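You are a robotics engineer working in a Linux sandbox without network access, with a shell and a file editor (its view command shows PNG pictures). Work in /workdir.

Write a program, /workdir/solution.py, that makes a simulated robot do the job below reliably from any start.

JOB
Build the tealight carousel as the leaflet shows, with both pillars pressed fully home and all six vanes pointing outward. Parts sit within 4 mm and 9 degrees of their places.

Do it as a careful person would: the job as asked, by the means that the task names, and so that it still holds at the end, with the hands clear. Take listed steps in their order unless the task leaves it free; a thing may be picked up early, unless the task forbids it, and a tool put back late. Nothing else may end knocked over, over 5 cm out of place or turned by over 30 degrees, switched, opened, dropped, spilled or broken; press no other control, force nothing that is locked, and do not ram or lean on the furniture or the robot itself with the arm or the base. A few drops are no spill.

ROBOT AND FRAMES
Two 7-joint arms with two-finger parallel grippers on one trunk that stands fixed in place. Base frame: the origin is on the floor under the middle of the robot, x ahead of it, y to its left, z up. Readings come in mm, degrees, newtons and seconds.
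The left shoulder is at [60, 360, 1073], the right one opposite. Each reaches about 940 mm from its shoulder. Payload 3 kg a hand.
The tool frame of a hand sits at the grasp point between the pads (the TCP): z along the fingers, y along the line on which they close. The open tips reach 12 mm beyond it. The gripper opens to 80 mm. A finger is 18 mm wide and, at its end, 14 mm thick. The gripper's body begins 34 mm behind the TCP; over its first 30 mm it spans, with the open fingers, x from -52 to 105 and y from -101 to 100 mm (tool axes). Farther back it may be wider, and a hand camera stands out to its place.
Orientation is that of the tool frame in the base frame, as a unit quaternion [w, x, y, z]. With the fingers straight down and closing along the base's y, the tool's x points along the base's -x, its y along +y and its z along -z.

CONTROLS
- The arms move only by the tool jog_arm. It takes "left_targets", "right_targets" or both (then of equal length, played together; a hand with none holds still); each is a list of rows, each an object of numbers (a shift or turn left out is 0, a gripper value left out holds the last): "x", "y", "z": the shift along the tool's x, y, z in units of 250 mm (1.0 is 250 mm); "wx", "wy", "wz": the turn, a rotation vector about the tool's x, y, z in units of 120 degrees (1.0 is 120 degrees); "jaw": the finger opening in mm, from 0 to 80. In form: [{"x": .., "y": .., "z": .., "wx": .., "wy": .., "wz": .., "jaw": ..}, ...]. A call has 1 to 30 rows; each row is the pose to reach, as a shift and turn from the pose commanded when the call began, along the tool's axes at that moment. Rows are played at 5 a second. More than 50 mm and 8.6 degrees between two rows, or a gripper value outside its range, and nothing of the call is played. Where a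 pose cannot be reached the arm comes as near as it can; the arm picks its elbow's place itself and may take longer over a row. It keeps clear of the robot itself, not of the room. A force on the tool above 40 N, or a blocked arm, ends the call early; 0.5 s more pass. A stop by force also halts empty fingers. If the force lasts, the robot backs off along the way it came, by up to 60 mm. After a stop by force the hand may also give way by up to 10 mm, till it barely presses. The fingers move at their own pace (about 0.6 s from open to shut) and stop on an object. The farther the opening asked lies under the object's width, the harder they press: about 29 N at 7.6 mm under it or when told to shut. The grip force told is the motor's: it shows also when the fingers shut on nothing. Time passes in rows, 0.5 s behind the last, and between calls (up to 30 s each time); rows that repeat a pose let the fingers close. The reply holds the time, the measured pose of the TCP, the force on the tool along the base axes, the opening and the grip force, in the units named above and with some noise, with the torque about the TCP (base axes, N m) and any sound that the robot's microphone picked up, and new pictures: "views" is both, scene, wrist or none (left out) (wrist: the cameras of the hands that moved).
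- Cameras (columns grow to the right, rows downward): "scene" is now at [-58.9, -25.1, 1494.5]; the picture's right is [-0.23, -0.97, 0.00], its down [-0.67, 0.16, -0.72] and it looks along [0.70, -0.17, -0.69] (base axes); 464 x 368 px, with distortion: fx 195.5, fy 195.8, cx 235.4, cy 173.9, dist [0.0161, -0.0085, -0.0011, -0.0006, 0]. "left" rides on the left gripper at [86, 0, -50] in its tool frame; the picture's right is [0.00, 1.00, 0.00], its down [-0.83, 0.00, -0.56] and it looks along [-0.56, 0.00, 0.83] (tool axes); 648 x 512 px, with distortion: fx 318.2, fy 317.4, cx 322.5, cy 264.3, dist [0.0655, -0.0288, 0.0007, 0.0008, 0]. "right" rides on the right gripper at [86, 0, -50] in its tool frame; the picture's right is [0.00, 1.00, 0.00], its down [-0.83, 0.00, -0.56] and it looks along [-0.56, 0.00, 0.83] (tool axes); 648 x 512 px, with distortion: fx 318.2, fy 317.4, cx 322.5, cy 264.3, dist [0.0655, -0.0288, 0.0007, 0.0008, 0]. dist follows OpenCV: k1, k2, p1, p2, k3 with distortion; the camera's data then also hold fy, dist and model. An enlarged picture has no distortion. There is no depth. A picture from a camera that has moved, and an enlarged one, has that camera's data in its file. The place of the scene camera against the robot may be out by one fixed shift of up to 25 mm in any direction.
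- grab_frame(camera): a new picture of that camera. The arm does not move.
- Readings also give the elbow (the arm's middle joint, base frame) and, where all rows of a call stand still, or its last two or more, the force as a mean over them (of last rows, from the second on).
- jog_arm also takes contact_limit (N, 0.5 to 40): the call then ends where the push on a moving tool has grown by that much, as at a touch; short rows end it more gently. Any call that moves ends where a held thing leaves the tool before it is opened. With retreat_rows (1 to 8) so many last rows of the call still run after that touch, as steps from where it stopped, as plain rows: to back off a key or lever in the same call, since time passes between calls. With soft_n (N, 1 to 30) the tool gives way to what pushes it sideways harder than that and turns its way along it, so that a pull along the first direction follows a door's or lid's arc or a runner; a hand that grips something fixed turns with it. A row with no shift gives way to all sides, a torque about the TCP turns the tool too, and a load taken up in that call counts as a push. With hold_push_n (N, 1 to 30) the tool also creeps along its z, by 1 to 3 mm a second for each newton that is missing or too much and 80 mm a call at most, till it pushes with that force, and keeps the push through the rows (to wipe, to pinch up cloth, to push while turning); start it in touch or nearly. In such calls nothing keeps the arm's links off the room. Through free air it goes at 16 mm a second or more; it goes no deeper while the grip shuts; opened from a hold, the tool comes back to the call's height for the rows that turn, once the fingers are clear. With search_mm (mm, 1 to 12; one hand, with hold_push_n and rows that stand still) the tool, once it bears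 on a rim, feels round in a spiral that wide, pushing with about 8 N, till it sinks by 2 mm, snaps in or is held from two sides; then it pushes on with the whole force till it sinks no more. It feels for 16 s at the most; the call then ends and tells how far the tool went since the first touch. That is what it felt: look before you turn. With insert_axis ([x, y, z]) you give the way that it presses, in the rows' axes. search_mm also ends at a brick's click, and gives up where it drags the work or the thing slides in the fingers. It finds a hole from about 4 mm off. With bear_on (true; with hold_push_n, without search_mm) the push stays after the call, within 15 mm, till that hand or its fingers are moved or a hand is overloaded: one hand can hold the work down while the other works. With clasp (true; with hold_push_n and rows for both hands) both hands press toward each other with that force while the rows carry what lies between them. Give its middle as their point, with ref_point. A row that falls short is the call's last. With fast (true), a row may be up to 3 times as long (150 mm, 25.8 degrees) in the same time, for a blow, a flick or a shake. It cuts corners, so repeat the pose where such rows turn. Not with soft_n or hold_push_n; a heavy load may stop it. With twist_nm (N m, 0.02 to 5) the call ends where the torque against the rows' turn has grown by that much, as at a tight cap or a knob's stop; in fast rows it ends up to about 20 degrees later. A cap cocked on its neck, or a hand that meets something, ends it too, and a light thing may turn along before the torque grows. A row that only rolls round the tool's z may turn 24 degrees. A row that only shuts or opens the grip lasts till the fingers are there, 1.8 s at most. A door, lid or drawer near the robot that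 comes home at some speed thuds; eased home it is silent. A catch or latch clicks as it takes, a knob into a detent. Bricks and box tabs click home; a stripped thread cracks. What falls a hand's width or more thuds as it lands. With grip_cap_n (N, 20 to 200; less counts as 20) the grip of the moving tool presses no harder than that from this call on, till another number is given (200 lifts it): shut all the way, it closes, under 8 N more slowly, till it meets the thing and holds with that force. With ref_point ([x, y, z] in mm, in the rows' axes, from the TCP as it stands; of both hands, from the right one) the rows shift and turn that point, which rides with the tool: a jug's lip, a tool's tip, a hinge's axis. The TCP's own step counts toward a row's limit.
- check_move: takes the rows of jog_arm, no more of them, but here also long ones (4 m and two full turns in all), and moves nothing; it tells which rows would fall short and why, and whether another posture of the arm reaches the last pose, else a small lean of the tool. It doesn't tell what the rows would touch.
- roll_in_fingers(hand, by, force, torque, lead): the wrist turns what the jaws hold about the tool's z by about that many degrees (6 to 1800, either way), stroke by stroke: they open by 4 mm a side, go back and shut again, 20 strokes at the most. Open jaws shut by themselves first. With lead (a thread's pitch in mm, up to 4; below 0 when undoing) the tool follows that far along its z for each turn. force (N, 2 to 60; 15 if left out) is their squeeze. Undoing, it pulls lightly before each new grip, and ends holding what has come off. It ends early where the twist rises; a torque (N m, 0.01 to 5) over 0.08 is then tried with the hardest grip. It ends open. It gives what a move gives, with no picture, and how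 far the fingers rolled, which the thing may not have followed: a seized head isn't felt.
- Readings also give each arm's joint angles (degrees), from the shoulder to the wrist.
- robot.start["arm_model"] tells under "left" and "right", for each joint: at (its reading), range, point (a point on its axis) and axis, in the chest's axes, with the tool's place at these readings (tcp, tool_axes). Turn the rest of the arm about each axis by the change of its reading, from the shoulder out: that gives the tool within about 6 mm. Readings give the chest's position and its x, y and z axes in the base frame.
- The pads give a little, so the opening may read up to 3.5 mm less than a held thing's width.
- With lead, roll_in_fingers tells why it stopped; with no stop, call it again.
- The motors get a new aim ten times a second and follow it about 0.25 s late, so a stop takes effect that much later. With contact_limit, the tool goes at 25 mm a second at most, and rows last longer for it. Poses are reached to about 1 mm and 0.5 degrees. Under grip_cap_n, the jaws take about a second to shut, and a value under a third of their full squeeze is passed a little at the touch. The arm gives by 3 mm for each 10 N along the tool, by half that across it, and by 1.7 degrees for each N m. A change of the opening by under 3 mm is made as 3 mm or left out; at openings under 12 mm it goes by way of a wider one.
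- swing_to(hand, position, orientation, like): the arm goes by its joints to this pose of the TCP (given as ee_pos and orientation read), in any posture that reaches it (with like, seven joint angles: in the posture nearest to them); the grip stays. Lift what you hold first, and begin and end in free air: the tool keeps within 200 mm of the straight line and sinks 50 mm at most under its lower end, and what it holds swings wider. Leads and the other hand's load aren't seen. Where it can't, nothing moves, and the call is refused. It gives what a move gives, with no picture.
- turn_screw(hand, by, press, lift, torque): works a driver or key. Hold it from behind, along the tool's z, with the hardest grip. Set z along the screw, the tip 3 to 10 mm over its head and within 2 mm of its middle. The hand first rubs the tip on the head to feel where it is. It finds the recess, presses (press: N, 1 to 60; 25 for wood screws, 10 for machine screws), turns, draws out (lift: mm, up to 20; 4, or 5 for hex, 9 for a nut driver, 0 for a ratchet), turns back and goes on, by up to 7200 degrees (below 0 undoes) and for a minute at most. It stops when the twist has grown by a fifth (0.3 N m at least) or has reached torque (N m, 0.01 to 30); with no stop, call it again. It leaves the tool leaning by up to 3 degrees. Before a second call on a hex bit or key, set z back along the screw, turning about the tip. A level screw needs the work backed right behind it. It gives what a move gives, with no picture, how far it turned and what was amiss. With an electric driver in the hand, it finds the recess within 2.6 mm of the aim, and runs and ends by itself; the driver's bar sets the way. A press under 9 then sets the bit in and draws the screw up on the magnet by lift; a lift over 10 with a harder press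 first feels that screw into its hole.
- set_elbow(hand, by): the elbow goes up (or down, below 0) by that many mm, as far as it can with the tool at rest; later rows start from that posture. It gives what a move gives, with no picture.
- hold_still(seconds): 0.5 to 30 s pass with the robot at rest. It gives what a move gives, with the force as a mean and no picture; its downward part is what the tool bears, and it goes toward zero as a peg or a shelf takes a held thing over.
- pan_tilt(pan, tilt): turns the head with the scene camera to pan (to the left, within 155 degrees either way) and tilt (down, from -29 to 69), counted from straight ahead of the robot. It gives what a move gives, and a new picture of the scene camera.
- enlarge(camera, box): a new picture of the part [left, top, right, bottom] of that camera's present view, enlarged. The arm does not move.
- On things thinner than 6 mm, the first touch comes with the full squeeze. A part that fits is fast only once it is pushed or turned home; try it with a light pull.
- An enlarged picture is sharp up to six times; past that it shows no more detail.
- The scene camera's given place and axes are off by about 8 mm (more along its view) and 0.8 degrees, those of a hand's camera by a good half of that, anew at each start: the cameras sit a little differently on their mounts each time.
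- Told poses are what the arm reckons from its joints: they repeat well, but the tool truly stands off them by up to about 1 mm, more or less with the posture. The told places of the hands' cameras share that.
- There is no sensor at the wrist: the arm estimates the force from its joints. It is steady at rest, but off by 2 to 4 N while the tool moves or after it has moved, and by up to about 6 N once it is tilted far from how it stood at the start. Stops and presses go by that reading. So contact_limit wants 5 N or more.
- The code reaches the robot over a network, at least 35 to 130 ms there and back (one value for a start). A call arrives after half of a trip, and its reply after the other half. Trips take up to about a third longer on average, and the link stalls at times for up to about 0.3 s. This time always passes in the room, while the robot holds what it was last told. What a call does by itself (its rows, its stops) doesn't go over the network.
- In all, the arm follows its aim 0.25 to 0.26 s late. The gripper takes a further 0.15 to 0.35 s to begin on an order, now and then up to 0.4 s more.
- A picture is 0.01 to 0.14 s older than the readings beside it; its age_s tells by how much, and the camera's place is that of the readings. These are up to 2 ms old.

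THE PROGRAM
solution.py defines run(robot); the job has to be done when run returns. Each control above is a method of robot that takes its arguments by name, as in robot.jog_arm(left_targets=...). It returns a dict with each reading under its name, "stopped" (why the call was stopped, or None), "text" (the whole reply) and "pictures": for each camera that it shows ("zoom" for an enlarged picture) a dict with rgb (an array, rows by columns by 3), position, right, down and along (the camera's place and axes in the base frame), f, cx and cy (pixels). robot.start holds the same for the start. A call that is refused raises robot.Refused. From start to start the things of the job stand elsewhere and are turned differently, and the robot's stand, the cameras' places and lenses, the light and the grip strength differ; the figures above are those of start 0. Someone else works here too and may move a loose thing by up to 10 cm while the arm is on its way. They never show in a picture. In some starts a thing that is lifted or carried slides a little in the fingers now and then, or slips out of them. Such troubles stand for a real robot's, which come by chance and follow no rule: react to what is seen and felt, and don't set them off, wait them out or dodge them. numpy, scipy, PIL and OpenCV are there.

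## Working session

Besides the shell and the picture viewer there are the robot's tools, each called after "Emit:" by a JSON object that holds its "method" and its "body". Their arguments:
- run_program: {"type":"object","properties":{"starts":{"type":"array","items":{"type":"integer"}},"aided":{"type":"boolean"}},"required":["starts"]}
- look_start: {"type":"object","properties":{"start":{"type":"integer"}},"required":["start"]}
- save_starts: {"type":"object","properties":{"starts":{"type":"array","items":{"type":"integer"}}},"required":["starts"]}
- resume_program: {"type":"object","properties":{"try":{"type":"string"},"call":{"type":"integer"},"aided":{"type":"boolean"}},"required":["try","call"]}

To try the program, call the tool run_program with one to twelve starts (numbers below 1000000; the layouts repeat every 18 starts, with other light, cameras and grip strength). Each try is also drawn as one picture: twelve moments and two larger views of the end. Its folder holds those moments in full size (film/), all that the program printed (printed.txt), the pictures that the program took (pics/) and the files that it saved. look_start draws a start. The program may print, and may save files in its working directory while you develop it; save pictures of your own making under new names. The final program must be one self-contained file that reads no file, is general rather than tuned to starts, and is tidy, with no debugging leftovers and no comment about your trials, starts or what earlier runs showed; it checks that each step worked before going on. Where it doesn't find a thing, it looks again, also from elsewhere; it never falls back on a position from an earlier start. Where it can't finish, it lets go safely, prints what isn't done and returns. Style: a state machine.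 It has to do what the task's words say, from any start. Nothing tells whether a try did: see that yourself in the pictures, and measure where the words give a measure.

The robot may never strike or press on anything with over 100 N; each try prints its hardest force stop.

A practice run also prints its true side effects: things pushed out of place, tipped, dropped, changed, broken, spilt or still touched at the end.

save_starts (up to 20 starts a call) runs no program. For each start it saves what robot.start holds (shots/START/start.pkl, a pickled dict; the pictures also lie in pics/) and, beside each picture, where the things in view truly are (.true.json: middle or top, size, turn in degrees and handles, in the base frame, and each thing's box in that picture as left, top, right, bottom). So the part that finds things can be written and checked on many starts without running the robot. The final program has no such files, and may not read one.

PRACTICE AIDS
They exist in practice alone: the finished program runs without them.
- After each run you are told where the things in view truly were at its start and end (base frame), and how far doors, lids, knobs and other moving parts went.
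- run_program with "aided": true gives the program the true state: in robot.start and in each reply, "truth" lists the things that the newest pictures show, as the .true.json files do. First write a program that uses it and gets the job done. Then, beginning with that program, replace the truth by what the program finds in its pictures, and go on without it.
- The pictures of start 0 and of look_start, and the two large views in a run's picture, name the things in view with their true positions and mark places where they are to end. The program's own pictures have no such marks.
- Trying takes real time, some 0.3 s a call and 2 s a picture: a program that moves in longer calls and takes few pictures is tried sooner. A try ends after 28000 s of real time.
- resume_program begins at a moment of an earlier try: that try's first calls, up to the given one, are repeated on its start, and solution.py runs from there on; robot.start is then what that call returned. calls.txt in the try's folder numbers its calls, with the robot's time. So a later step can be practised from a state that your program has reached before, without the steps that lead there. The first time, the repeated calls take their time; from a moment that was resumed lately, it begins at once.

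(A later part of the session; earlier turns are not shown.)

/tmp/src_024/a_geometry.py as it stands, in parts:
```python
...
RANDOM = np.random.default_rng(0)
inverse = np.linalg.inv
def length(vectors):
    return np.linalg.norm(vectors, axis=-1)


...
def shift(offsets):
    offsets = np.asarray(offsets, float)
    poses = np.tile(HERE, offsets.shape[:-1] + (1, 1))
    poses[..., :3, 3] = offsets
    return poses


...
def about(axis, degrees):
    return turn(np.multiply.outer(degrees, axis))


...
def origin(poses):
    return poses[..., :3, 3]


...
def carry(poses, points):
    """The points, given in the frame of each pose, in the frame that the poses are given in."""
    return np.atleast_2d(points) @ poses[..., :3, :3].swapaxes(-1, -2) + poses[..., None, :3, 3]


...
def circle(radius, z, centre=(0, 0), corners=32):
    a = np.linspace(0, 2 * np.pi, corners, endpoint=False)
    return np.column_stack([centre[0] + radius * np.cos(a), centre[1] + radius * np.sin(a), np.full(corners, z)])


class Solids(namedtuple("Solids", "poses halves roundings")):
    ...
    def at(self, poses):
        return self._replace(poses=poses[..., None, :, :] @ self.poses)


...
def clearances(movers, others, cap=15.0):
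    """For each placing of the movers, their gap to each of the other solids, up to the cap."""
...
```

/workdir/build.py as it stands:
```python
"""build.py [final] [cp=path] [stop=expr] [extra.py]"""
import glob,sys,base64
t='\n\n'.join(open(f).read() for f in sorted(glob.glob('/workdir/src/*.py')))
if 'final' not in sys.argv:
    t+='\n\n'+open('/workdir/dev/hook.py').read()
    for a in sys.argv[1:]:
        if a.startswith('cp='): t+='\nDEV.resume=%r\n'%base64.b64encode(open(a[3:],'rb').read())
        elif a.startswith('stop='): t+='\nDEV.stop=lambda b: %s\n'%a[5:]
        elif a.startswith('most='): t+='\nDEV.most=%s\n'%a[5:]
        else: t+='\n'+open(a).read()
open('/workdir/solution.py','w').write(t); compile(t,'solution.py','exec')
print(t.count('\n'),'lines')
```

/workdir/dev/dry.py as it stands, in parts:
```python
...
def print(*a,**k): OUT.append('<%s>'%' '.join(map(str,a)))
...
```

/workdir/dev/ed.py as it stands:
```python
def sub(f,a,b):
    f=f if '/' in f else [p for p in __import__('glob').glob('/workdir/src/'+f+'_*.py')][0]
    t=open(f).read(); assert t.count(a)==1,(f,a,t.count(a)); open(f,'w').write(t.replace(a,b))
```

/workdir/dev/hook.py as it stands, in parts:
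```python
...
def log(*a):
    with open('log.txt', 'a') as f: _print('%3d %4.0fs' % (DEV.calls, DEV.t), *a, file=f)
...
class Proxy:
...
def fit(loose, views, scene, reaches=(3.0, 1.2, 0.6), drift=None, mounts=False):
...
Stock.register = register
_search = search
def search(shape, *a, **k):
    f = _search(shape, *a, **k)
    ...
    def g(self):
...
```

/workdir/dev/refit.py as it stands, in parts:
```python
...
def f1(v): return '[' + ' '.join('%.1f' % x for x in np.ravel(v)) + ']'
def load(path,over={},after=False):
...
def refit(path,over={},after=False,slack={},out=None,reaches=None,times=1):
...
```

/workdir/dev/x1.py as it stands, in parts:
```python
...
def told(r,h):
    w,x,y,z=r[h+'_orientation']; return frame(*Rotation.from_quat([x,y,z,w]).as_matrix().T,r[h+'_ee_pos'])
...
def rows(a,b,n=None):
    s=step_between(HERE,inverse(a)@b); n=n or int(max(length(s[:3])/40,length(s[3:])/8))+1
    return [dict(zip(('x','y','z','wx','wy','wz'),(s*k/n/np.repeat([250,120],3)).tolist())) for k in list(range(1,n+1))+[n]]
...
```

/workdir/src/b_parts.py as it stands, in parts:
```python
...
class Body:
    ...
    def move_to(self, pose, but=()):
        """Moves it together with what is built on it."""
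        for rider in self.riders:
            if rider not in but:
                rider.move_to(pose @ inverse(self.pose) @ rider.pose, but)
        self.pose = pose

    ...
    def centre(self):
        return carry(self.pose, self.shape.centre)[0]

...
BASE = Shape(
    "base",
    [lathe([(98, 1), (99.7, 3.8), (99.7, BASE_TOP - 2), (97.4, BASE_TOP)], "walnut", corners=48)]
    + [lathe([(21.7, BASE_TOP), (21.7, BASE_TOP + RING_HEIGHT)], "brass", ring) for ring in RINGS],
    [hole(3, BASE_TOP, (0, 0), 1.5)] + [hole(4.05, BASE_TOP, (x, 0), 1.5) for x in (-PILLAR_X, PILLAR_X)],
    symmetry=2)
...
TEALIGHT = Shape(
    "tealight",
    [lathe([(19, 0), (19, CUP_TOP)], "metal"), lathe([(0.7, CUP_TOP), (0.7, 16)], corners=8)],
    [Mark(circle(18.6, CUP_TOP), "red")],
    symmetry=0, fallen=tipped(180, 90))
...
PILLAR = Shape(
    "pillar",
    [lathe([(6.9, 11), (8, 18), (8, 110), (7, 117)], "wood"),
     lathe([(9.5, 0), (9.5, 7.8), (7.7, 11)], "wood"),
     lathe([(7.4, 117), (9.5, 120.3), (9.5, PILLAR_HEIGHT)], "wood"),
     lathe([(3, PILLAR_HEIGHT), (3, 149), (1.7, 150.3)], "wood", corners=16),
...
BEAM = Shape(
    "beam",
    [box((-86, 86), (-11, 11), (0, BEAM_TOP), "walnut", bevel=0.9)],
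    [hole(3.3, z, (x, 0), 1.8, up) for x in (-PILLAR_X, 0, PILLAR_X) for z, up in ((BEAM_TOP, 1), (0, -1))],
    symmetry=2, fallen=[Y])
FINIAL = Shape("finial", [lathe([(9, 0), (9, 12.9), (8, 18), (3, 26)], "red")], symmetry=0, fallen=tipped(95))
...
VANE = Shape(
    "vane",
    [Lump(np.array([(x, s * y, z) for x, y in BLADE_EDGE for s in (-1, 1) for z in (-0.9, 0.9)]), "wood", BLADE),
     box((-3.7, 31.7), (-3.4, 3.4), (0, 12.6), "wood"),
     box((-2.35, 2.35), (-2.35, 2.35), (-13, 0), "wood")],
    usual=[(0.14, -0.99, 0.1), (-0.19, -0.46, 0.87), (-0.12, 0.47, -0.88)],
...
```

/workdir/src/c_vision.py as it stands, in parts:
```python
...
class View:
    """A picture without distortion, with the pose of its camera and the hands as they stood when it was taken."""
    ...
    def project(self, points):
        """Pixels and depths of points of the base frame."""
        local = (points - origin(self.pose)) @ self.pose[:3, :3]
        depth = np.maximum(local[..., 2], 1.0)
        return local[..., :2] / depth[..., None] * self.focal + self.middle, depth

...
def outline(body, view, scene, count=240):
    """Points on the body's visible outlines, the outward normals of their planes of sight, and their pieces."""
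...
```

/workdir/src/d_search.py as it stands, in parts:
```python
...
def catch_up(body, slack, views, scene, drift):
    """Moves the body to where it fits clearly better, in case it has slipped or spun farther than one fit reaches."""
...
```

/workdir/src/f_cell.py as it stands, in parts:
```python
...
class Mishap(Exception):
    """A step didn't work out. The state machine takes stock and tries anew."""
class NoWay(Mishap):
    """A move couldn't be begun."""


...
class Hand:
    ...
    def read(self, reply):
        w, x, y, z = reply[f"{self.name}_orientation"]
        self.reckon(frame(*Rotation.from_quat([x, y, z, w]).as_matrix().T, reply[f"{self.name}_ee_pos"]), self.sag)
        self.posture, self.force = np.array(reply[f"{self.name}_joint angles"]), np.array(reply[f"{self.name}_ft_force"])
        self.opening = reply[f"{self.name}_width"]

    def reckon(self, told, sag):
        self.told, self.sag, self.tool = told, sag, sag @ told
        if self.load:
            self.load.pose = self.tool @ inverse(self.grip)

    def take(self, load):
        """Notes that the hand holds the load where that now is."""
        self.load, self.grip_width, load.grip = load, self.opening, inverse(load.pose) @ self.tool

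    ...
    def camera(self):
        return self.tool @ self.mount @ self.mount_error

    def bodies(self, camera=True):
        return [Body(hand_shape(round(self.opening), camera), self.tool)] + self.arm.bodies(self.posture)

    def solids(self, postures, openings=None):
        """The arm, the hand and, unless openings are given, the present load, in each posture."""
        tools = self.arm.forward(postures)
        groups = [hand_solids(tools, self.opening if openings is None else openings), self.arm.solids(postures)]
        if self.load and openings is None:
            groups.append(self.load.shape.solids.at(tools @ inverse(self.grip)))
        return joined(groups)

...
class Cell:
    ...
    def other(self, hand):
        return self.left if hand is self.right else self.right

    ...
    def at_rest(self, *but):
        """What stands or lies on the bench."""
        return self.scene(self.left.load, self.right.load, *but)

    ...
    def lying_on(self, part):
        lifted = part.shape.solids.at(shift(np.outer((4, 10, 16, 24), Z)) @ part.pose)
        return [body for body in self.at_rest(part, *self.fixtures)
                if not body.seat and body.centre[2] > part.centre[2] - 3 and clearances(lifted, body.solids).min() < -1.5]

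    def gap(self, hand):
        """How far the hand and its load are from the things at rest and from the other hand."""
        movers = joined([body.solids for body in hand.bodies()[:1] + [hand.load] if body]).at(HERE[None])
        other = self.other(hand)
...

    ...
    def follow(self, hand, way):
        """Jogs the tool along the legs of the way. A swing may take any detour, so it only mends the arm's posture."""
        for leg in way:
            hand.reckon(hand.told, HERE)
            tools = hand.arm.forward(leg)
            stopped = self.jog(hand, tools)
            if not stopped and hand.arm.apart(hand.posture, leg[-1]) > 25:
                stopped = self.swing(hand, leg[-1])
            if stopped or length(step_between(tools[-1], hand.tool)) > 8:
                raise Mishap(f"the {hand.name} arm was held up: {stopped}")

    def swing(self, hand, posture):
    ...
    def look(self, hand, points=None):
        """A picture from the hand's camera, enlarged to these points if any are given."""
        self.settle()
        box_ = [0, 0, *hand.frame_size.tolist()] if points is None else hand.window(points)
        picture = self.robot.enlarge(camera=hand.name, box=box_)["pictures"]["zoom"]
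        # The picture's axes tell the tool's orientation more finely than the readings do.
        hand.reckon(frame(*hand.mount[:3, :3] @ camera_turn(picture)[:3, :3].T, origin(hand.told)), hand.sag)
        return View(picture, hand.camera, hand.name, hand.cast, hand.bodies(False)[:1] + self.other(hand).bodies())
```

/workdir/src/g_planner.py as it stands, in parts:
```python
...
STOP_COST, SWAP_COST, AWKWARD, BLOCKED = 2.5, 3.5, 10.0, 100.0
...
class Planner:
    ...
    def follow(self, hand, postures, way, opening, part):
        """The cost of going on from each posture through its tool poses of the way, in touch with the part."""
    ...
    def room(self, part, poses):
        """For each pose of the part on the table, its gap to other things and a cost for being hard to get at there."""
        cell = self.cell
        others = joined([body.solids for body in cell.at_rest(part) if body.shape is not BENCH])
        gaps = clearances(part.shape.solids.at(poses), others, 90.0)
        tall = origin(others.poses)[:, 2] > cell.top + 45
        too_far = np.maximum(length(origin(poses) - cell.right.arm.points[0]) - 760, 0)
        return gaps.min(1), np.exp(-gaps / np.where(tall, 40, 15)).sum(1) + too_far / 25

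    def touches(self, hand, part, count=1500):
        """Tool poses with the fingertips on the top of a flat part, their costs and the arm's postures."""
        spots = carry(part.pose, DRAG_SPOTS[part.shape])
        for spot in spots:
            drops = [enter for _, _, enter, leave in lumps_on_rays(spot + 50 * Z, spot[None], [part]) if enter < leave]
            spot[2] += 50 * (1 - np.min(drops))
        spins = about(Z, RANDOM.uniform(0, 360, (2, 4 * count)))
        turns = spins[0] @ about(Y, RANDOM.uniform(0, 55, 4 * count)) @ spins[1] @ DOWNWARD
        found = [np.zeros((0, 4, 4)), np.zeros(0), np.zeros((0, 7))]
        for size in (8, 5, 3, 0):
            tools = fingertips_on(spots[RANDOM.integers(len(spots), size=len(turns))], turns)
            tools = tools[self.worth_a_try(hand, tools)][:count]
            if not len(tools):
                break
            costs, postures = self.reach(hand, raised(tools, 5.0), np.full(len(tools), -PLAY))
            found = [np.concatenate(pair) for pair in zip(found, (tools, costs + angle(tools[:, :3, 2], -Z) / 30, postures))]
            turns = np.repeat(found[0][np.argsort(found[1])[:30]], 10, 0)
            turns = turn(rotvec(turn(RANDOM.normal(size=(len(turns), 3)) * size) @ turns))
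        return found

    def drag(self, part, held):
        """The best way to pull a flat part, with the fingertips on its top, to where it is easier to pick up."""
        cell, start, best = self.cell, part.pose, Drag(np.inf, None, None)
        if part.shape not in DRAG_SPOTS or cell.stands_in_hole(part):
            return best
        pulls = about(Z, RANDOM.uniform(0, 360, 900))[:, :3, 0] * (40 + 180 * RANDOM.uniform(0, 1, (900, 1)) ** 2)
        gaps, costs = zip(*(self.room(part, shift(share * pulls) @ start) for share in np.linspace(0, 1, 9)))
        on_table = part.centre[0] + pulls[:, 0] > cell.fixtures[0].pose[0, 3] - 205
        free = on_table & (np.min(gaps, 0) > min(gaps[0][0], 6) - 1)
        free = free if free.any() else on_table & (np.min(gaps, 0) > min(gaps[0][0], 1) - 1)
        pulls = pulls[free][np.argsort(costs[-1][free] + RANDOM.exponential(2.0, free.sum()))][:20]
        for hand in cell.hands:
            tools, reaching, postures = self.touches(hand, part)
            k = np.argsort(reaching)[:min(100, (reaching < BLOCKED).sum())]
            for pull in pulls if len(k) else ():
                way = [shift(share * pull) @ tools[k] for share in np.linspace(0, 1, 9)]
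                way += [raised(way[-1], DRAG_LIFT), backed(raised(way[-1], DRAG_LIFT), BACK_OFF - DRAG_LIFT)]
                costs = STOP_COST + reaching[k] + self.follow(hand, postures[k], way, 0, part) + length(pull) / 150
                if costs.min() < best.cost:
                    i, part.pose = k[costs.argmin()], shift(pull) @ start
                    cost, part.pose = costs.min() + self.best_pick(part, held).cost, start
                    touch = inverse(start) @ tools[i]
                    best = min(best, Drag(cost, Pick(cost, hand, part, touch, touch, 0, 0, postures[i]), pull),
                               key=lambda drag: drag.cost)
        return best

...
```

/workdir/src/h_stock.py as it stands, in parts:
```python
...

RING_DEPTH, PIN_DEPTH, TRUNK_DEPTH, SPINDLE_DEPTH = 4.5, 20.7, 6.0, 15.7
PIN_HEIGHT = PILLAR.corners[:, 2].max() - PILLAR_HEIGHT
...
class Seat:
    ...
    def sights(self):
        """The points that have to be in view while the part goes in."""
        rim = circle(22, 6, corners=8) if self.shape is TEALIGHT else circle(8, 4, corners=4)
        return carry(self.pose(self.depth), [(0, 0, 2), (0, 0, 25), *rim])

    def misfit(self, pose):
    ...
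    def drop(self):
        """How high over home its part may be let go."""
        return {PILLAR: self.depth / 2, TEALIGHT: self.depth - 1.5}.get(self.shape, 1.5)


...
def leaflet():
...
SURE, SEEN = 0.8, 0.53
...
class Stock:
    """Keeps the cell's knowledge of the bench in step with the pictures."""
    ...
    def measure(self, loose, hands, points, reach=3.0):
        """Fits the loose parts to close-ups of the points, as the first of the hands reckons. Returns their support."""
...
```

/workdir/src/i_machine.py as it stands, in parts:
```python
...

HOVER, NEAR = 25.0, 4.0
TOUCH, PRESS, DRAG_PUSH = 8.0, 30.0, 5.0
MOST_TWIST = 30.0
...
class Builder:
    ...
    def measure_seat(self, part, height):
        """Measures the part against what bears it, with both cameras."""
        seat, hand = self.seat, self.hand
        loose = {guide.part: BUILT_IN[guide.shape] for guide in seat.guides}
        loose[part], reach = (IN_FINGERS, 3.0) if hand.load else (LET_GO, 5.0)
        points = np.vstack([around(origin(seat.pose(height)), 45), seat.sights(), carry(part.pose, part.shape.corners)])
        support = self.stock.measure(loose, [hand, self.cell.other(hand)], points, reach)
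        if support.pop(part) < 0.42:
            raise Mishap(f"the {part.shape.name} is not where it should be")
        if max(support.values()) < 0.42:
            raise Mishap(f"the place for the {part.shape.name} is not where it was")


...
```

```bash
cd /workdir && cat > dev/t63.py <<'E'
exec(open('/workdir/dev/refit.py').read())
import time
def climb(path,margin=0.015,reaches=(3.0,1.3,0.6),step=2.5):
    loose,views,scene,d=load(path)
    poses={b:b.pose for b in loose}; told=views[0].pose; g=list(loose)[0]; p=list(loose)[-1]; cache={}
    def rate(o):
        o=tuple(o)
        if o not in cache:
            off=told[:3,:3]@o*step
            for b,q in poses.items(): b.pose=shift(off)@q if b.grip is not None else q
            views[0].pose=shift(off)@told
            sup=fit(loose,views,scene,reaches,d['drift'])[0]
            cache[o]=(np.mean(list(sup.values()))-margin*length(np.array(o)),[int(100*s) for s in sup.values()],origin(p.pose)-origin(g.pose))
        return cache[o][0]
    o=np.zeros(3); moves=np.vstack([np.zeros(3),np.eye(3),-np.eye(3)])
    for _ in range(4):
        n=max(o+moves,key=rate)
        if (n==o).all(): break
        o=n
    z=cache[(0,0,0)]; b=cache[tuple(o)]
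    return '%s best %s %s change %s n %d'%(z[1],o*step,b[1],f1(b[2]-z[2]),len(cache))
for a in sys.argv[1:]:
    r,m=a.split(':'); t=time.time()
    print(a,climb('runs/025_start%s/m%03d.pkl'%(r,int(m))),'%.1fs'%(time.time()-t))
E
python3 dev/t63.py 0:104 0:105 0:110 14:123 14:124 14:128 14:113 0:8 2:9 12:19 12:58 12:69 0:33 6:34 0:58 0:61 16:56 16:58 10:59 11:63 16:63 16:82 2:78 2:94 6:77 0:123 15:108 0:98 0:100 4:6 4:7
```

```text
0:104 [86, 56] best [ 0.  -2.5  0. ] [82, 92] change [-0.7 0.3 -2.1] n 12 1.0s
0:105 [76, 59] best [0.  0.  2.5] [80, 92] change [-1.0 0.2 -2.7] n 12 1.0s
0:110 [67, 61] best [0.  0.  2.5] [77, 90] change [-0.5 -0.0 -2.9] n 12 1.0s
14:123 [55, 91] best [-2.5  0.   2.5] [73, 92] change [1.5 -2.4 -1.7] n 16 1.3s
14:124 [57, 91] best [-2.5  0.   2.5] [80, 92] change [1.9 -3.0 -2.2] n 16 1.4s
14:128 [58, 91] best [-2.5  0.   0. ] [82, 92] change [1.8 -3.6 -1.2] n 12 1.0s
14:113 [53, 88] best [0.  2.5 0. ] [84, 93] change [-2.6 1.3 1.7] n 12 1.0s
0:8 [82, 71] best [0. 0. 0.] [82, 71] change [0.0 0.0 0.0] n 7 0.6s
2:9 [79, 67] best [2.5 0.  2.5] [79, 82] change [-0.2 0.8 -0.7] n 16 1.3s
12:19 [66, 81] best [0.  0.  2.5] [74, 90] change [0.4 -0.0 -0.8] n 12 0.9s
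12:58 [70, 87] best [-5.  0.  0.] [83, 93] change [-2.6 -4.4 0.8] n 17 1.3s
12:69 [68, 87] best [-5.  0.  0.] [82, 92] change [-2.5 -4.3 0.9] n 17 1.2s
0:33 [90, 61] best [0. 0. 0.] [90, 61] change [0.0 0.0 0.0] n 7 0.5s
6:34 [94, 58] best [0. 0. 0.] [94, 58] change [0.0 0.0 0.0] n 7 0.6s
0:58 [63, 91] best [ 0.  -2.5  0. ] [73, 94] change [-0.3 -0.1 -1.2] n 12 1.0s
0:61 [55, 86] best [ 0.  -2.5  0. ] [68, 92] change [0.5 0.1 -1.9] n 12 0.9s
16:56 [57, 94] best [0. 0. 0.] [57, 94] change [0.0 0.0 0.0] n 7 0.6s
16:58 [51, 91] best [ 0.  -2.5  0. ] [64, 83] change [0.4 0.0 -0.1] n 12 0.9s
10:59 [57, 95] best [ 0.  -2.5  2.5] [81, 94] change [0.5 -0.4 -1.4] n 16 1.3s
11:63 [90, 87, 83, 65] best [0. 0. 0.] [90, 87, 83, 65] change [0.0 0.0 0.0] n 7 0.9s
16:63 [89, 90, 90, 62] best [-2.5  0.   2.5] [90, 90, 90, 86] change [2.5 0.6 -1.0] n 16 2.1s
16:82 [72, 72] best [ 2.5  0.  -2.5] [80, 88] change [-2.4 -1.5 2.1] n 16 1.1s
2:78 [86, 64] best [ 0.   0.  -2.5] [85, 84] change [-0.3 -1.8 2.2] n 12 0.9s
2:94 [67, 76] best [ 0.   0.  -2.5] [73, 81] change [-0.2 -1.4 2.1] n 12 0.9s
6:77 [90, 66] best [ 0.   0.  -2.5] [91, 83] change [-0.1 -1.7 2.4] n 12 0.8s
0:123 [88, 69] best [0. 0. 0.] [88, 69] change [0.0 0.0 0.0] n 7 0.5s
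15:108 [89, 62] best [0.  0.  2.5] [88, 88] change [0.1 -0.2 -0.0] n 12 0.9s
0:98 [86, 96] best [0. 0. 0.] [86, 96] change [0.0 0.0 0.0] n 7 0.6s
0:100 [86, 97] best [0. 0. 0.] [86, 97] change [0.0 0.0 0.0] n 7 0.6s
4:6 [86, 78] best [0. 0. 0.] [86, 78] change [0.0 0.0 0.0] n 7 0.5s
4:7 [86, 97] best [0. 0. 0.] [86, 97] change [0.0 0.0 0.0] n 7 0.5s
```

```bash
cd /workdir && awk '/m075/,/m087/' runs/025_start2/log.txt | cut -c1-180; echo; awk '/m076/,/m085/' runs/025_start16/log.txt | cut -c1-180
```

```text
524  835s    m075 fini 0.85 [0.8 0.8 -0.1 1.2 0.3 -0.2] drift 
527  842s    slide right off [-0.9 -0.2 -0.8 -0.0 -0.0 0.0] F [0.4 0.3 2.8] [0.0 0.5 -0.6]
529  843s    m076 fini 0.92 [-0.3 0.1 0.6 0.3 -0.6 0.0] drift 
529  843s INSERT right cost 0.2 opening 17.1
533  848s    sag right tool [1.1 0.9 5.8 -0.4 0.1 0.3] there [1.0 0.5 5.9]
538  860s    sag left tool [-1.0 0.6 4.4 -0.1 -0.0 0.3] there [-0.7 1.4 4.5]
540  860s    m077 pill 0.79 [-0.1 0.2 0.0 -0.1 -0.0 0.0] | fini 0.72 [-0.2 0.0 0.1 0.1 0.8 -0.0] misfit [1.7 43.6 0.8] drift [0.4 0.3 1.5]
544  866s    m078 pill 0.87 [-0.2 -0.5 -0.0 0.1 -0.0 -0.0] | fini 0.65 [-0.2 0.0 0.2 0.0 -0.3 -0.0] misfit [1.3 15.9 0.7] drift [0.2 -0.4 0.1]
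548  871s    m079 pill 0.84 [-0.1 -0.0 -0.0 -0.1 0.0 0.0] | fini 0.71 [-0.4 -0.0 0.2 -0.0 1.2 0.0] misfit [0.5 16.9 2.1] drift [0.2 -0.3 0.2]
552  874s    m080 pill 0.85 [0.2 -0.0 -0.0 -0.0 0.0 0.0] | fini 0.80 [-0.4 -0.0 0.2 0.0 1.4 0.0] misfit [0.4 16.6 0.4] drift [0.2 -0.2 0.2]
553  878s    STOP jog_arm stopped in row 10 (right hand): contact
553  878s    slide right off [0.4 -0.1 3.6 0.2 -0.2 0.2] F [0.4 1.0 0.1] [1.3 0.3 1.8]
557  881s    m081 pill 0.87 [-0.1 -0.1 -0.0 0.1 -0.0 0.0] | fini 0.81 [-0.3 -0.0 0.1 -0.0 1.0 0.0] misfit [0.6 16.2 0.4] drift [0.1 0.0 0.1]
558  885s    STOP jog_arm stopped in row 10 (right hand): contact
558  885s    slide right off [0.6 0.2 3.6 0.1 -0.2 -0.1] F [0.9 -0.4 -0.7] [0.9 0.5 1.8]
562  887s    m082 pill 0.87 [0.7 -0.1 -0.0 0.1 0.3 0.0] | fini 0.79 [-0.4 -0.0 0.2 0.0 1.3 0.0] misfit [1.2 15.7 0.4] drift [0.1 -0.1 0.2]
566  891s    m083 pill 0.89 [-0.2 0.0 -0.0 0.0 0.1 0.0] | fini 0.77 [-0.4 -0.0 0.2 -0.0 1.4 0.0] misfit [1.9 16.6 0.0] drift [0.1 -0.1 0.2]
567  895s    slide right off [1.1 0.0 3.9 -0.1 -0.1 0.4] F [0.9 1.1 0.3] [-0.2 1.1 6.6]
568  896s    slide right off [-1.4 -0.1 -3.7 -0.1 -0.1 -0.0] F [-0.2 1.1 6.6] [1.0 0.3 -0.6]
571  897s    m084 pill 0.78 [-1.3 0.0 -0.0 0.0 -0.4 -0.0] | fini 0.79 [-0.2 0.0 0.1 -0.1 0.2 -0.0] misfit [1.1 12.3 0.6] drift [0.2 0.2 0.3]
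572  899s    slide right off [0.9 0.3 0.0 -0.4 -0.1 -0.0] F [0.9 0.5 -0.5] [0.1 0.2 -0.3]
575  900s    m085 pill 0.88 [-0.1 -0.1 -0.0 0.1 -0.2 -0.0] | fini 0.79 [-0.2 -0.0 0.1 -0.0 0.7 0.0] misfit [1.0 16.4 0.6] drift [0.1 0.0 0.1]
579  903s    m086 pill 0.84 [0.1 -0.1 -0.0 0.1 -0.1 -0.0] | fini 0.67 [-0.1 0.0 0.1 -0.0 -0.2 -0.0] misfit [2.3 16.6 0.8] drift [0.1 -0.3 0.1]
580  908s    STOP jog_arm stopped in row 10 (right hand): contact
580  908s    slide right off [0.6 -0.1 4.0 -0.2 -0.2 0.0] F [-0.3 0.0 -0.5] [0.5 0.4 3.0]
581  909s    slide right off [-0.4 0.2 -1.2 -0.2 -0.2 0.0] F [0.5 0.4 3.0] [1.0 0.8 0.4]
584  910s    m087 pill 0.86 [0.2 0.0 -0.0 0.0 -0.2 0.0] | fini 0.83 [-0.3 -0.0 0.2 0.0 1.1 0.0] misfit [2.0 15.4 1.3] drift [0.0 -0.2 0.1]

514  771s    m076 pill 0.83 [-0.5 -0.1 -0.0 0.0 -0.2 0.0] | fini 0.75 [0.0 0.0 -0.0 -0.0 -0.1 0.0] misfit [1.6 15.8 0.6] drift [-0.0 0.1 0.0]
518  773s    m077 pill 0.85 [-0.2 -0.1 0.0 0.0 -0.1 0.0] | fini 0.74 [0.0 -0.0 -0.0 -0.0 -0.1 0.0] misfit [2.4 16.9 0.0] drift [-0.1 0.0 -0.1]
519  775s    STOP jog_arm stopped in row 6 (right hand): contact
519  775s    slide right off [1.1 0.2 14.9 -0.1 0.0 -0.1] F [-0.4 1.3 -1.4] [0.3 0.2 -0.6]
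523  777s    m078 pill 0.85 [0.1 -0.0 0.0 -0.0 0.0 -0.0] | fini 0.77 [-0.0 -0.0 0.0 0.0 -0.3 0.0] misfit [2.6 16.4 0.3] drift [-0.1 0.0 -0.1]
527  780s    m079 pill 0.85 [-0.0 -0.0 0.0 -0.0 -0.0 0.0] | fini 0.75 [0.0 0.0 -0.0 0.0 0.2 0.0] misfit [1.9 16.2 0.1] drift [-0.0 -0.0 -0.1]
528  782s    STOP jog_arm stopped in row 5 (right hand): contact
528  782s    slide right off [0.6 -0.1 15.3 -0.1 0.1 -0.1] F [-0.4 -0.1 -1.2] [-0.2 0.1 0.7]
532  784s    m080 pill 0.84 [0.2 -0.1 -0.0 0.0 0.1 -0.0] | fini 0.74 [-0.0 0.0 0.0 -0.0 0.1 0.0] misfit [2.2 15.8 0.1] drift [-0.0 0.1 0.0]
536  786s    m081 pill 0.84 [-0.0 -0.0 0.0 0.0 -0.0 0.0] | fini 0.73 [-0.0 0.0 0.0 0.0 0.1 0.0] misfit [1.5 16.2 0.2] drift [-0.0 0.0 -0.0]
537  789s    slide right off [0.2 0.5 3.3 -0.3 -0.2 0.5] F [-0.3 -0.6 -2.3] [1.8 0.0 4.0]
538  791s    slide right off [-0.3 -0.1 -3.1 -0.2 0.4 -0.1] F [1.8 0.0 4.0] [-0.4 -0.3 -0.5]
541  792s    m082 pill 0.71 [-0.0 0.1 0.1 -0.0 -0.0 -0.0] | fini 0.73 [-0.0 -0.0 0.0 -0.0 0.2 0.0] misfit [3.7 13.2 0.4] drift [-0.2 -0.1 -0.4]
542  795s    slide right off [0.0 -0.4 3.2 0.0 0.2 -0.0] F [-0.2 -0.4 -0.7] [0.9 0.5 4.5]
543  796s    slide right off [0.0 0.1 -2.7 -0.0 -0.3 -0.1] F [0.9 0.5 4.5] [1.1 -1.2 -0.7]
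546  797s    m083 pill 0.69 [-0.9 0.2 0.0 -0.1 -0.3 0.0] | fini 0.74 [0.0 0.0 -0.0 -0.0 -0.1 0.0] misfit [2.2 13.6 0.3] drift [-0.0 -0.2 -0.0]
550  802s    m084 pill 0.70 [0.0 -0.2 -0.0 0.0 0.0 0.0] | fini 0.81 [0.1 0.0 -0.0 0.0 -0.2 0.0] misfit [10.5 16.1 0.2] drift [0.1 0.3 0.2]
554  807s    m085 pill 0.74 [-0.1 -0.2 -0.0 0.0 -0.0 0.0] | fini 0.83 [-0.0 -0.0 -0.0 0.0 -0.1 0.0] misfit [4.8 16.6 0.2] drift [0.1 0.2 0.2]
```

```bash
cd /workdir && cat > dev/t64.py <<'E'
exec(open('/workdir/dev/refit.py').read())
path=sys.argv[1]; rows=[]
for o in eval(sys.argv[2]):
    loose,views,scene,d=load(path); told=views[0].pose; off=told[:3,:3]@o
    for b in loose:
        if b.grip is not None: b.pose=shift(off)@b.pose
    views[0].pose=shift(off)@told
    sup=fit(loose,views,scene,(3,1.3,.6),d['drift'])[0]; print(o,[round(s,2) for s in sup.values()],[f1(origin(b.pose)) for b in loose])
    ims=[]
    for v in views:
        v.pose=v.fitted; c=v.project(list(loose)[-1].centre-[0,0,12])[0]; h=int(v.focal*32/v.project(list(loose)[-1].centre)[1]); k=400/(2*h)
        im=cv2.warpAffine(np.clip(v.rgb[...,::-1]*1.2,0,255).astype('u1'),np.array([[k,0,200-k*c[0]],[0,k,200-k*c[1]]]),(400,400),flags=cv2.INTER_CUBIC)
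        for b in list(loose)+[s for s in scene if s.shape is BEAM]:
            pts=outline(b,v,scene,200 if b in loose else 500)[0]
            if len(pts):
                for x,y in (v.project(carry(b.pose,pts))[0]-c)*k+200: cv2.circle(im,(int(x*16),int(y*16)),12,(255,255,0) if b in loose else (0,0,255),-1,cv2.LINE_AA,4)
        ims.append(im[::-1,::-1])
    rows.append(np.hstack(ims))
cv2.imwrite('pics/m.png',np.vstack(rows))
E
python3 dev/t64.py runs/025_start2/m078.pkl "[(0,0,0),(0,0,-2.5)]"; grep -n "^FINIAL" -A8 src/b_parts.py
```

```text
(0, 0, 0) [np.float64(0.87), np.float64(0.64)] ['[809.5 -331.9 767.2]', '[810.1 -330.7 921.2]']
(0, 0, -2.5) [np.float64(0.85), np.float64(0.84)] ['[809.7 -331.5 767.2]', '[809.9 -332.2 923.3]']
164:FINIAL = Shape("finial", [lathe([(9, 0), (9, 12.9), (8, 18), (3, 26)], "red")], symmetry=0, fallen=tipped(95))
165-
166-HUB_TOP = 16.0
167-VANE_SEATS = about(Z, np.arange(0, 360, 60.0)) @ shift((22, 0, HUB_TOP))
168-HUB = Shape(
169-    "hub",
170-    [lathe([(28, 0), (29, 1), (29, HUB_TOP - 1), (28, HUB_TOP)], "red", corners=48),
171-     lathe([(8, HUB_TOP), (8, 34), (4, 40)], "red")],
172-    [square_hole(5.2, seat) for seat in VANE_SEATS],
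```

View /workdir/pics/m.png

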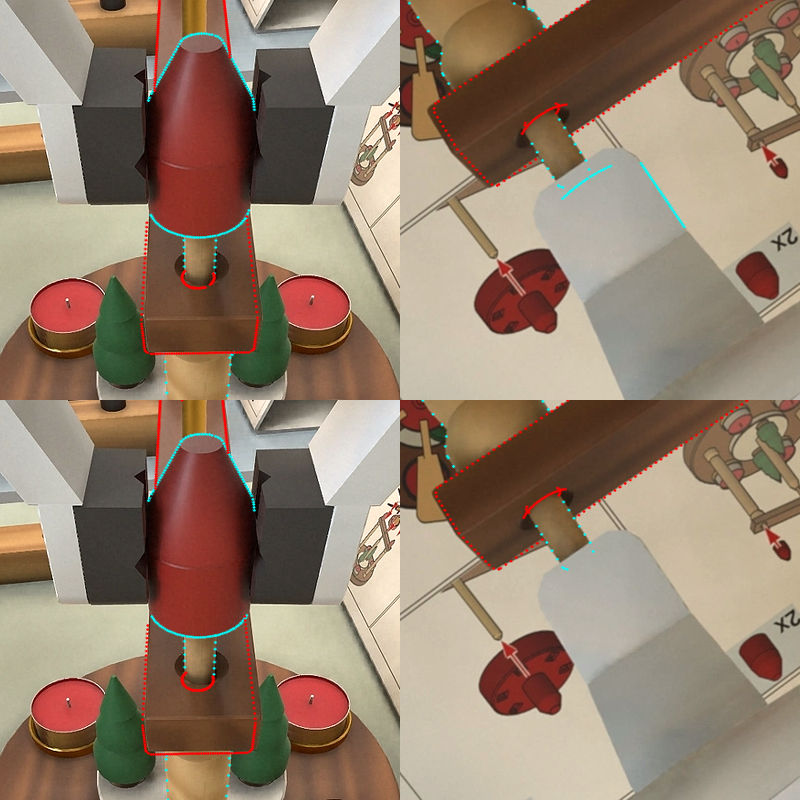

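```bash
cd /workdir && cp -r src /tmp/src_025 && cat > /tmp/e1.py <<'E'
exec(open('/workdir/dev/ed.py').read())
sub('h','''        cell = self.cell
        views = [cell.look(hand, points) for hand in hands]
        drift = {hand.name: 1.2 for hand in hands[1:]} | {hands[0].name: 0.05}
        for part in loose:
            catch_up(part, loose[part], views, cell.scene(), drift)
        support = fit(loose, views, cell.scene(), np.geomspace(reach, 0.6, 3), drift)[0]
        for hand in cell.hands:
            if hand.load in loose:
                hand.take(hand.load)
        return support
''','''        cell = self.cell
        views = [cell.look(hand, points) for hand in hands]
        drift = {hand.name: 1.2 for hand in hands[1:]} | {hands[0].name: 0.05}
        if len(hands) > 1:
            self.mend_sag(hands, loose, views, drift)
        for part in loose:
            catch_up(part, loose[part], views, cell.scene(), drift)
        support = fit(loose, views, cell.scene(), np.geomspace(reach, 0.6, 3), drift)[0]
        for hand in cell.hands:
            if hand.load in loose:
                hand.take(hand.load)
        return support

    def mend_sag(self, hands, loose, views, drift):
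        """Shifts the first hand, step by step, for as long as that makes the cameras agree better."""
        cell, hand, sag = self.cell, hands[0], hands[0].sag
        poses, axes = {part: part.pose for part in cell.parts}, hand.camera[:3, :3]

        def try_out(steps):
            for part, pose in poses.items():
                part.pose = pose
            hand.reckon(hand.told, shift(2.5 * axes @ steps) @ sag)
            for view, seer in zip(views, hands):
                view.pose, view.blockers = seer.camera, cell.blockers(seer)

        @functools.cache
        def agreement(steps):
            try_out(steps)
            support = list(fit(loose, views, cell.scene(), drift=drift)[0].values())
            return np.mean(support) - 0.015 * length(np.array(steps)) - 0.1 * (min(support) < SEEN and any(steps))

        best = (0, 0, 0)
        for _ in range(3 * int(agreement(best) < 0.88)):
            best = max(map(tuple, best + np.vstack([np.zeros(3), np.eye(3), -np.eye(3)])), key=agreement)
        try_out(best)

    def keep_in_place(self, bearer, pose, loose):
        """Takes what the bearer seems to have moved from its pose for the sag of the hands, lest the reckoning creep."""
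        back = pose @ inverse(bearer.pose) if bearer.shape is BASE else shift(origin(pose) - origin(bearer.pose))
        for part in loose:
            part.move_to(back @ part.pose, loose)
        for hand in self.cell.hands:
            hand.reckon(hand.told, back @ hand.sag)
''')
sub('f','''        return View(picture, hand.camera, hand.name, hand.cast, hand.bodies(False)[:1] + self.other(hand).bodies())
''','''        return View(picture, hand.camera, hand.name, hand.cast, self.blockers(hand))

    def blockers(self, hand):
        """What of the robot may stand in the sight of the hand's camera."""
        return hand.bodies(False)[:1] + self.other(hand).bodies()
''')
sub('i','''        support = self.stock.measure(loose, [hand, self.cell.other(hand)], points, reach)
''','''        bearer, before = seat.guides[0].part, seat.guides[0].part.pose
        support = self.stock.measure(loose, [hand, self.cell.other(hand)], points, reach)
        self.stock.keep_in_place(bearer, before, loose)
''')
sub('h','''        return {PILLAR: self.depth / 2, TEALIGHT: self.depth - 1.5}.get(self.shape, 1.5)
''','''        return {PILLAR: self.depth / 2, TEALIGHT: self.depth - 1.5}.get(self.shape, min(self.gates[-1] / 3, 4.5))
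''')
sub('h','''        return carry(self.pose(self.depth), [(0, 0, 2), (0, 0, 25), *rim])
''','''        heights = (2, HOVER, HOVER + 5, HOVER + 10) if self.shape is FINIAL else (2, HOVER)
        return carry(self.pose(self.depth), [*np.outer(heights, Z), *rim])
''')
sub('h','''RING_DEPTH, PIN_DEPTH''','''HOVER, NEAR = 25.0, 4.0
RING_DEPTH, PIN_DEPTH''')
sub('i','''HOVER, NEAR = 25.0, 4.0
''','')
sub('f','''        lifted = part.shape.solids.at(shift(np.outer((4, 10, 16, 24), Z)) @ part.pose)
        return [body for body in self.at_rest(part, *self.fixtures)
                if not body.seat and body.centre[2] > part.centre[2] - 3 and clearances(lifted, body.solids).min() < -1.5]
''','''        """The loose parts that would come up with this one."""
        lifted = part.shape.solids.at(shift(np.outer((0, 5, 10, 16, 24), Z)) @ part.pose)
        gaps = {body: clearances(lifted, body.solids).min(1) for body in self.at_rest(part, *self.fixtures)}
        return [body for body, gap in gaps.items() if not body.seat and gap[1:].min() < min(gap[0], -1.5)]
''')
sub('f','''                raise Mishap(f"the {hand.name} arm was held up: {stopped}")
''','''                raise (Mishap if stopped else NoWay)(f"the {hand.name} arm was held up: {stopped or 'out of reach'}")
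''')
sub('f','''    """A move couldn't be begun."""''','''    """A move couldn't be made, but nothing has been touched."""''')
sub('g','''                costs = STOP_COST + reaching[k] + self.follow(hand, postures[k], way, 0, part) + length(pull) / 150
''','''                costs = toll + reaching[k] + self.follow(hand, postures[k], way, 0, part) + length(pull) / 150
''')
sub('g','''        pulls = about(Z, RANDOM.uniform(0, 360, 900))''','''        # A vane's blade lies aslant, and is apt to skid from under the fingertips.
        toll = STOP_COST + AWKWARD * (part.shape is VANE)
        pulls = about(Z, RANDOM.uniform(0, 360, 900))''')
E
python3 /tmp/e1.py && grep -n "^RING_DEPTH\|^HOVER" src/*.py; grep -n "def clearances" -A22 src/a_geometry.py; python3 - <<'E'
exec(open('/workdir/dev/refit.py').read())
for s in leaflet()[1:]: print(s.shape.name, s.gates, round(s.drop,1), end='; ')
E
```

```text
src/h_stock.py:5:HOVER, NEAR = 25.0, 4.0
src/h_stock.py:6:RING_DEPTH, PIN_DEPTH, TRUNK_DEPTH, SPINDLE_DEPTH = 4.5, 20.7, 6.0, 15.7
153:def clearances(movers, others, cap=15.0):
154-    """For each placing of the movers, their gap to each of the other solids, up to the cap."""
155-    count = len(movers.poses)
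156-    gaps = np.full((count, len(others.halves)), cap)
157-    poses = np.broadcast_to(others.poses, (count,) + others.poses.shape[-3:])
158-    pairs = [np.zeros((3, 0), int)]
159-    centres, reaches = np.ascontiguousarray(origin(movers.poses)), np.square(length(movers.halves) + cap)
160-    for k, half in enumerate(others.halves):
161-        outside = np.maximum(np.abs((centres - origin(poses[:, k, None])) @ poses[:, k, :3, :3]) - half, 0)
162-        placing, mover = np.nonzero(np.einsum("pmi,pmi->pm", outside, outside) < reaches)
163-        pairs.append([placing, mover, np.full(len(mover), k)])
164-    pairs = np.hstack(pairs)
165-    for start in range(0, pairs.shape[1], 4000):
166-        placing, mover, k = pairs[:, start:start + 4000]
167-        a = Solids(movers.poses[placing, mover], movers.halves[mover], movers.roundings[mover])
168-        np.minimum.at(gaps, (placing, k), separation(a, Solids(poses[placing, k], others.halves[k], others.roundings[k])))
169-    return gaps
170-
171-
172-class Lump:
173-    """A convex piece of one colour: the hull of some points, which are given in the frame of the pose."""
174-
175-    def __init__(self, points, colour=None, pose=HERE, rounding=0.0):
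tealight [4.5] 3.0; tealight [4.5] 3.0; tealight [4.5] 3.0; tealight [4.5] 3.0; turntable [20.7] 4.5; tree [6.0] 2.0; tree [6.0] 2.0; pillar [np.float64(17.8)] 8.9; pillar [np.float64(17.8)] 8.9; beam [61.30000000000001, np.float64(22.30000000000001)] 4.5; finial [np.float64(12.300000000000011)] 4.1; finial [np.float64(12.300000000000011)] 4.1; hub [15.7] 4.5; vane [np.float64(13.0)] 4.3; vane [np.float64(13.0)] 4.3; vane [np.float64(13.0)] 4.3; vane [np.float64(13.0)] 4.3; vane [np.float64(13.0)] 4.3; vane [np.float64(13.0)] 4.3; 
```

```bash
cd /workdir && python3 - <<'E'
p='dev/hook.py'; s=open(p).read()
s=s.replace('''_search = search
''','''_mend = Stock.mend_sag
def mend_sag(self, hands, *a):
    t = origin(hands[0].tool); _mend(self, hands, *a); d = origin(hands[0].tool) - t
    if length(d) > 0.1: log('   mend', hands[0].name, f1(d))
Stock.mend_sag = mend_sag
_search = search
''')
open(p,'w').write(s)
E
python3 build.py most=8 && python3 -c "import solution" && rm -rf runs/023_* && ls runs | head -30 && df -h /workdir | tail -1; grep -n "measure\|register" dev/dry.py | head
```

```text
2623 lines
024_start13
024_start14
024_start15
024_start16
024_start17
024_start3
024_start4
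024_start5
024_start8
024_start9
025_start0
025_start10
025_start11
025_start12
025_start14
025_start15
025_start16
025_start2
025_start4
025_start6
/dev/vda        252G  4.8G   77G   6% /
45:Cell.follow=swing; Cell.jog=jog; Cell.set_jaws=set_jaws; Stock.survey=survey; Stock.register=lambda st,h,*p:0; Stock.measure=lambda st,loose,*a,**k:{b:1.0 for b in loose}
```

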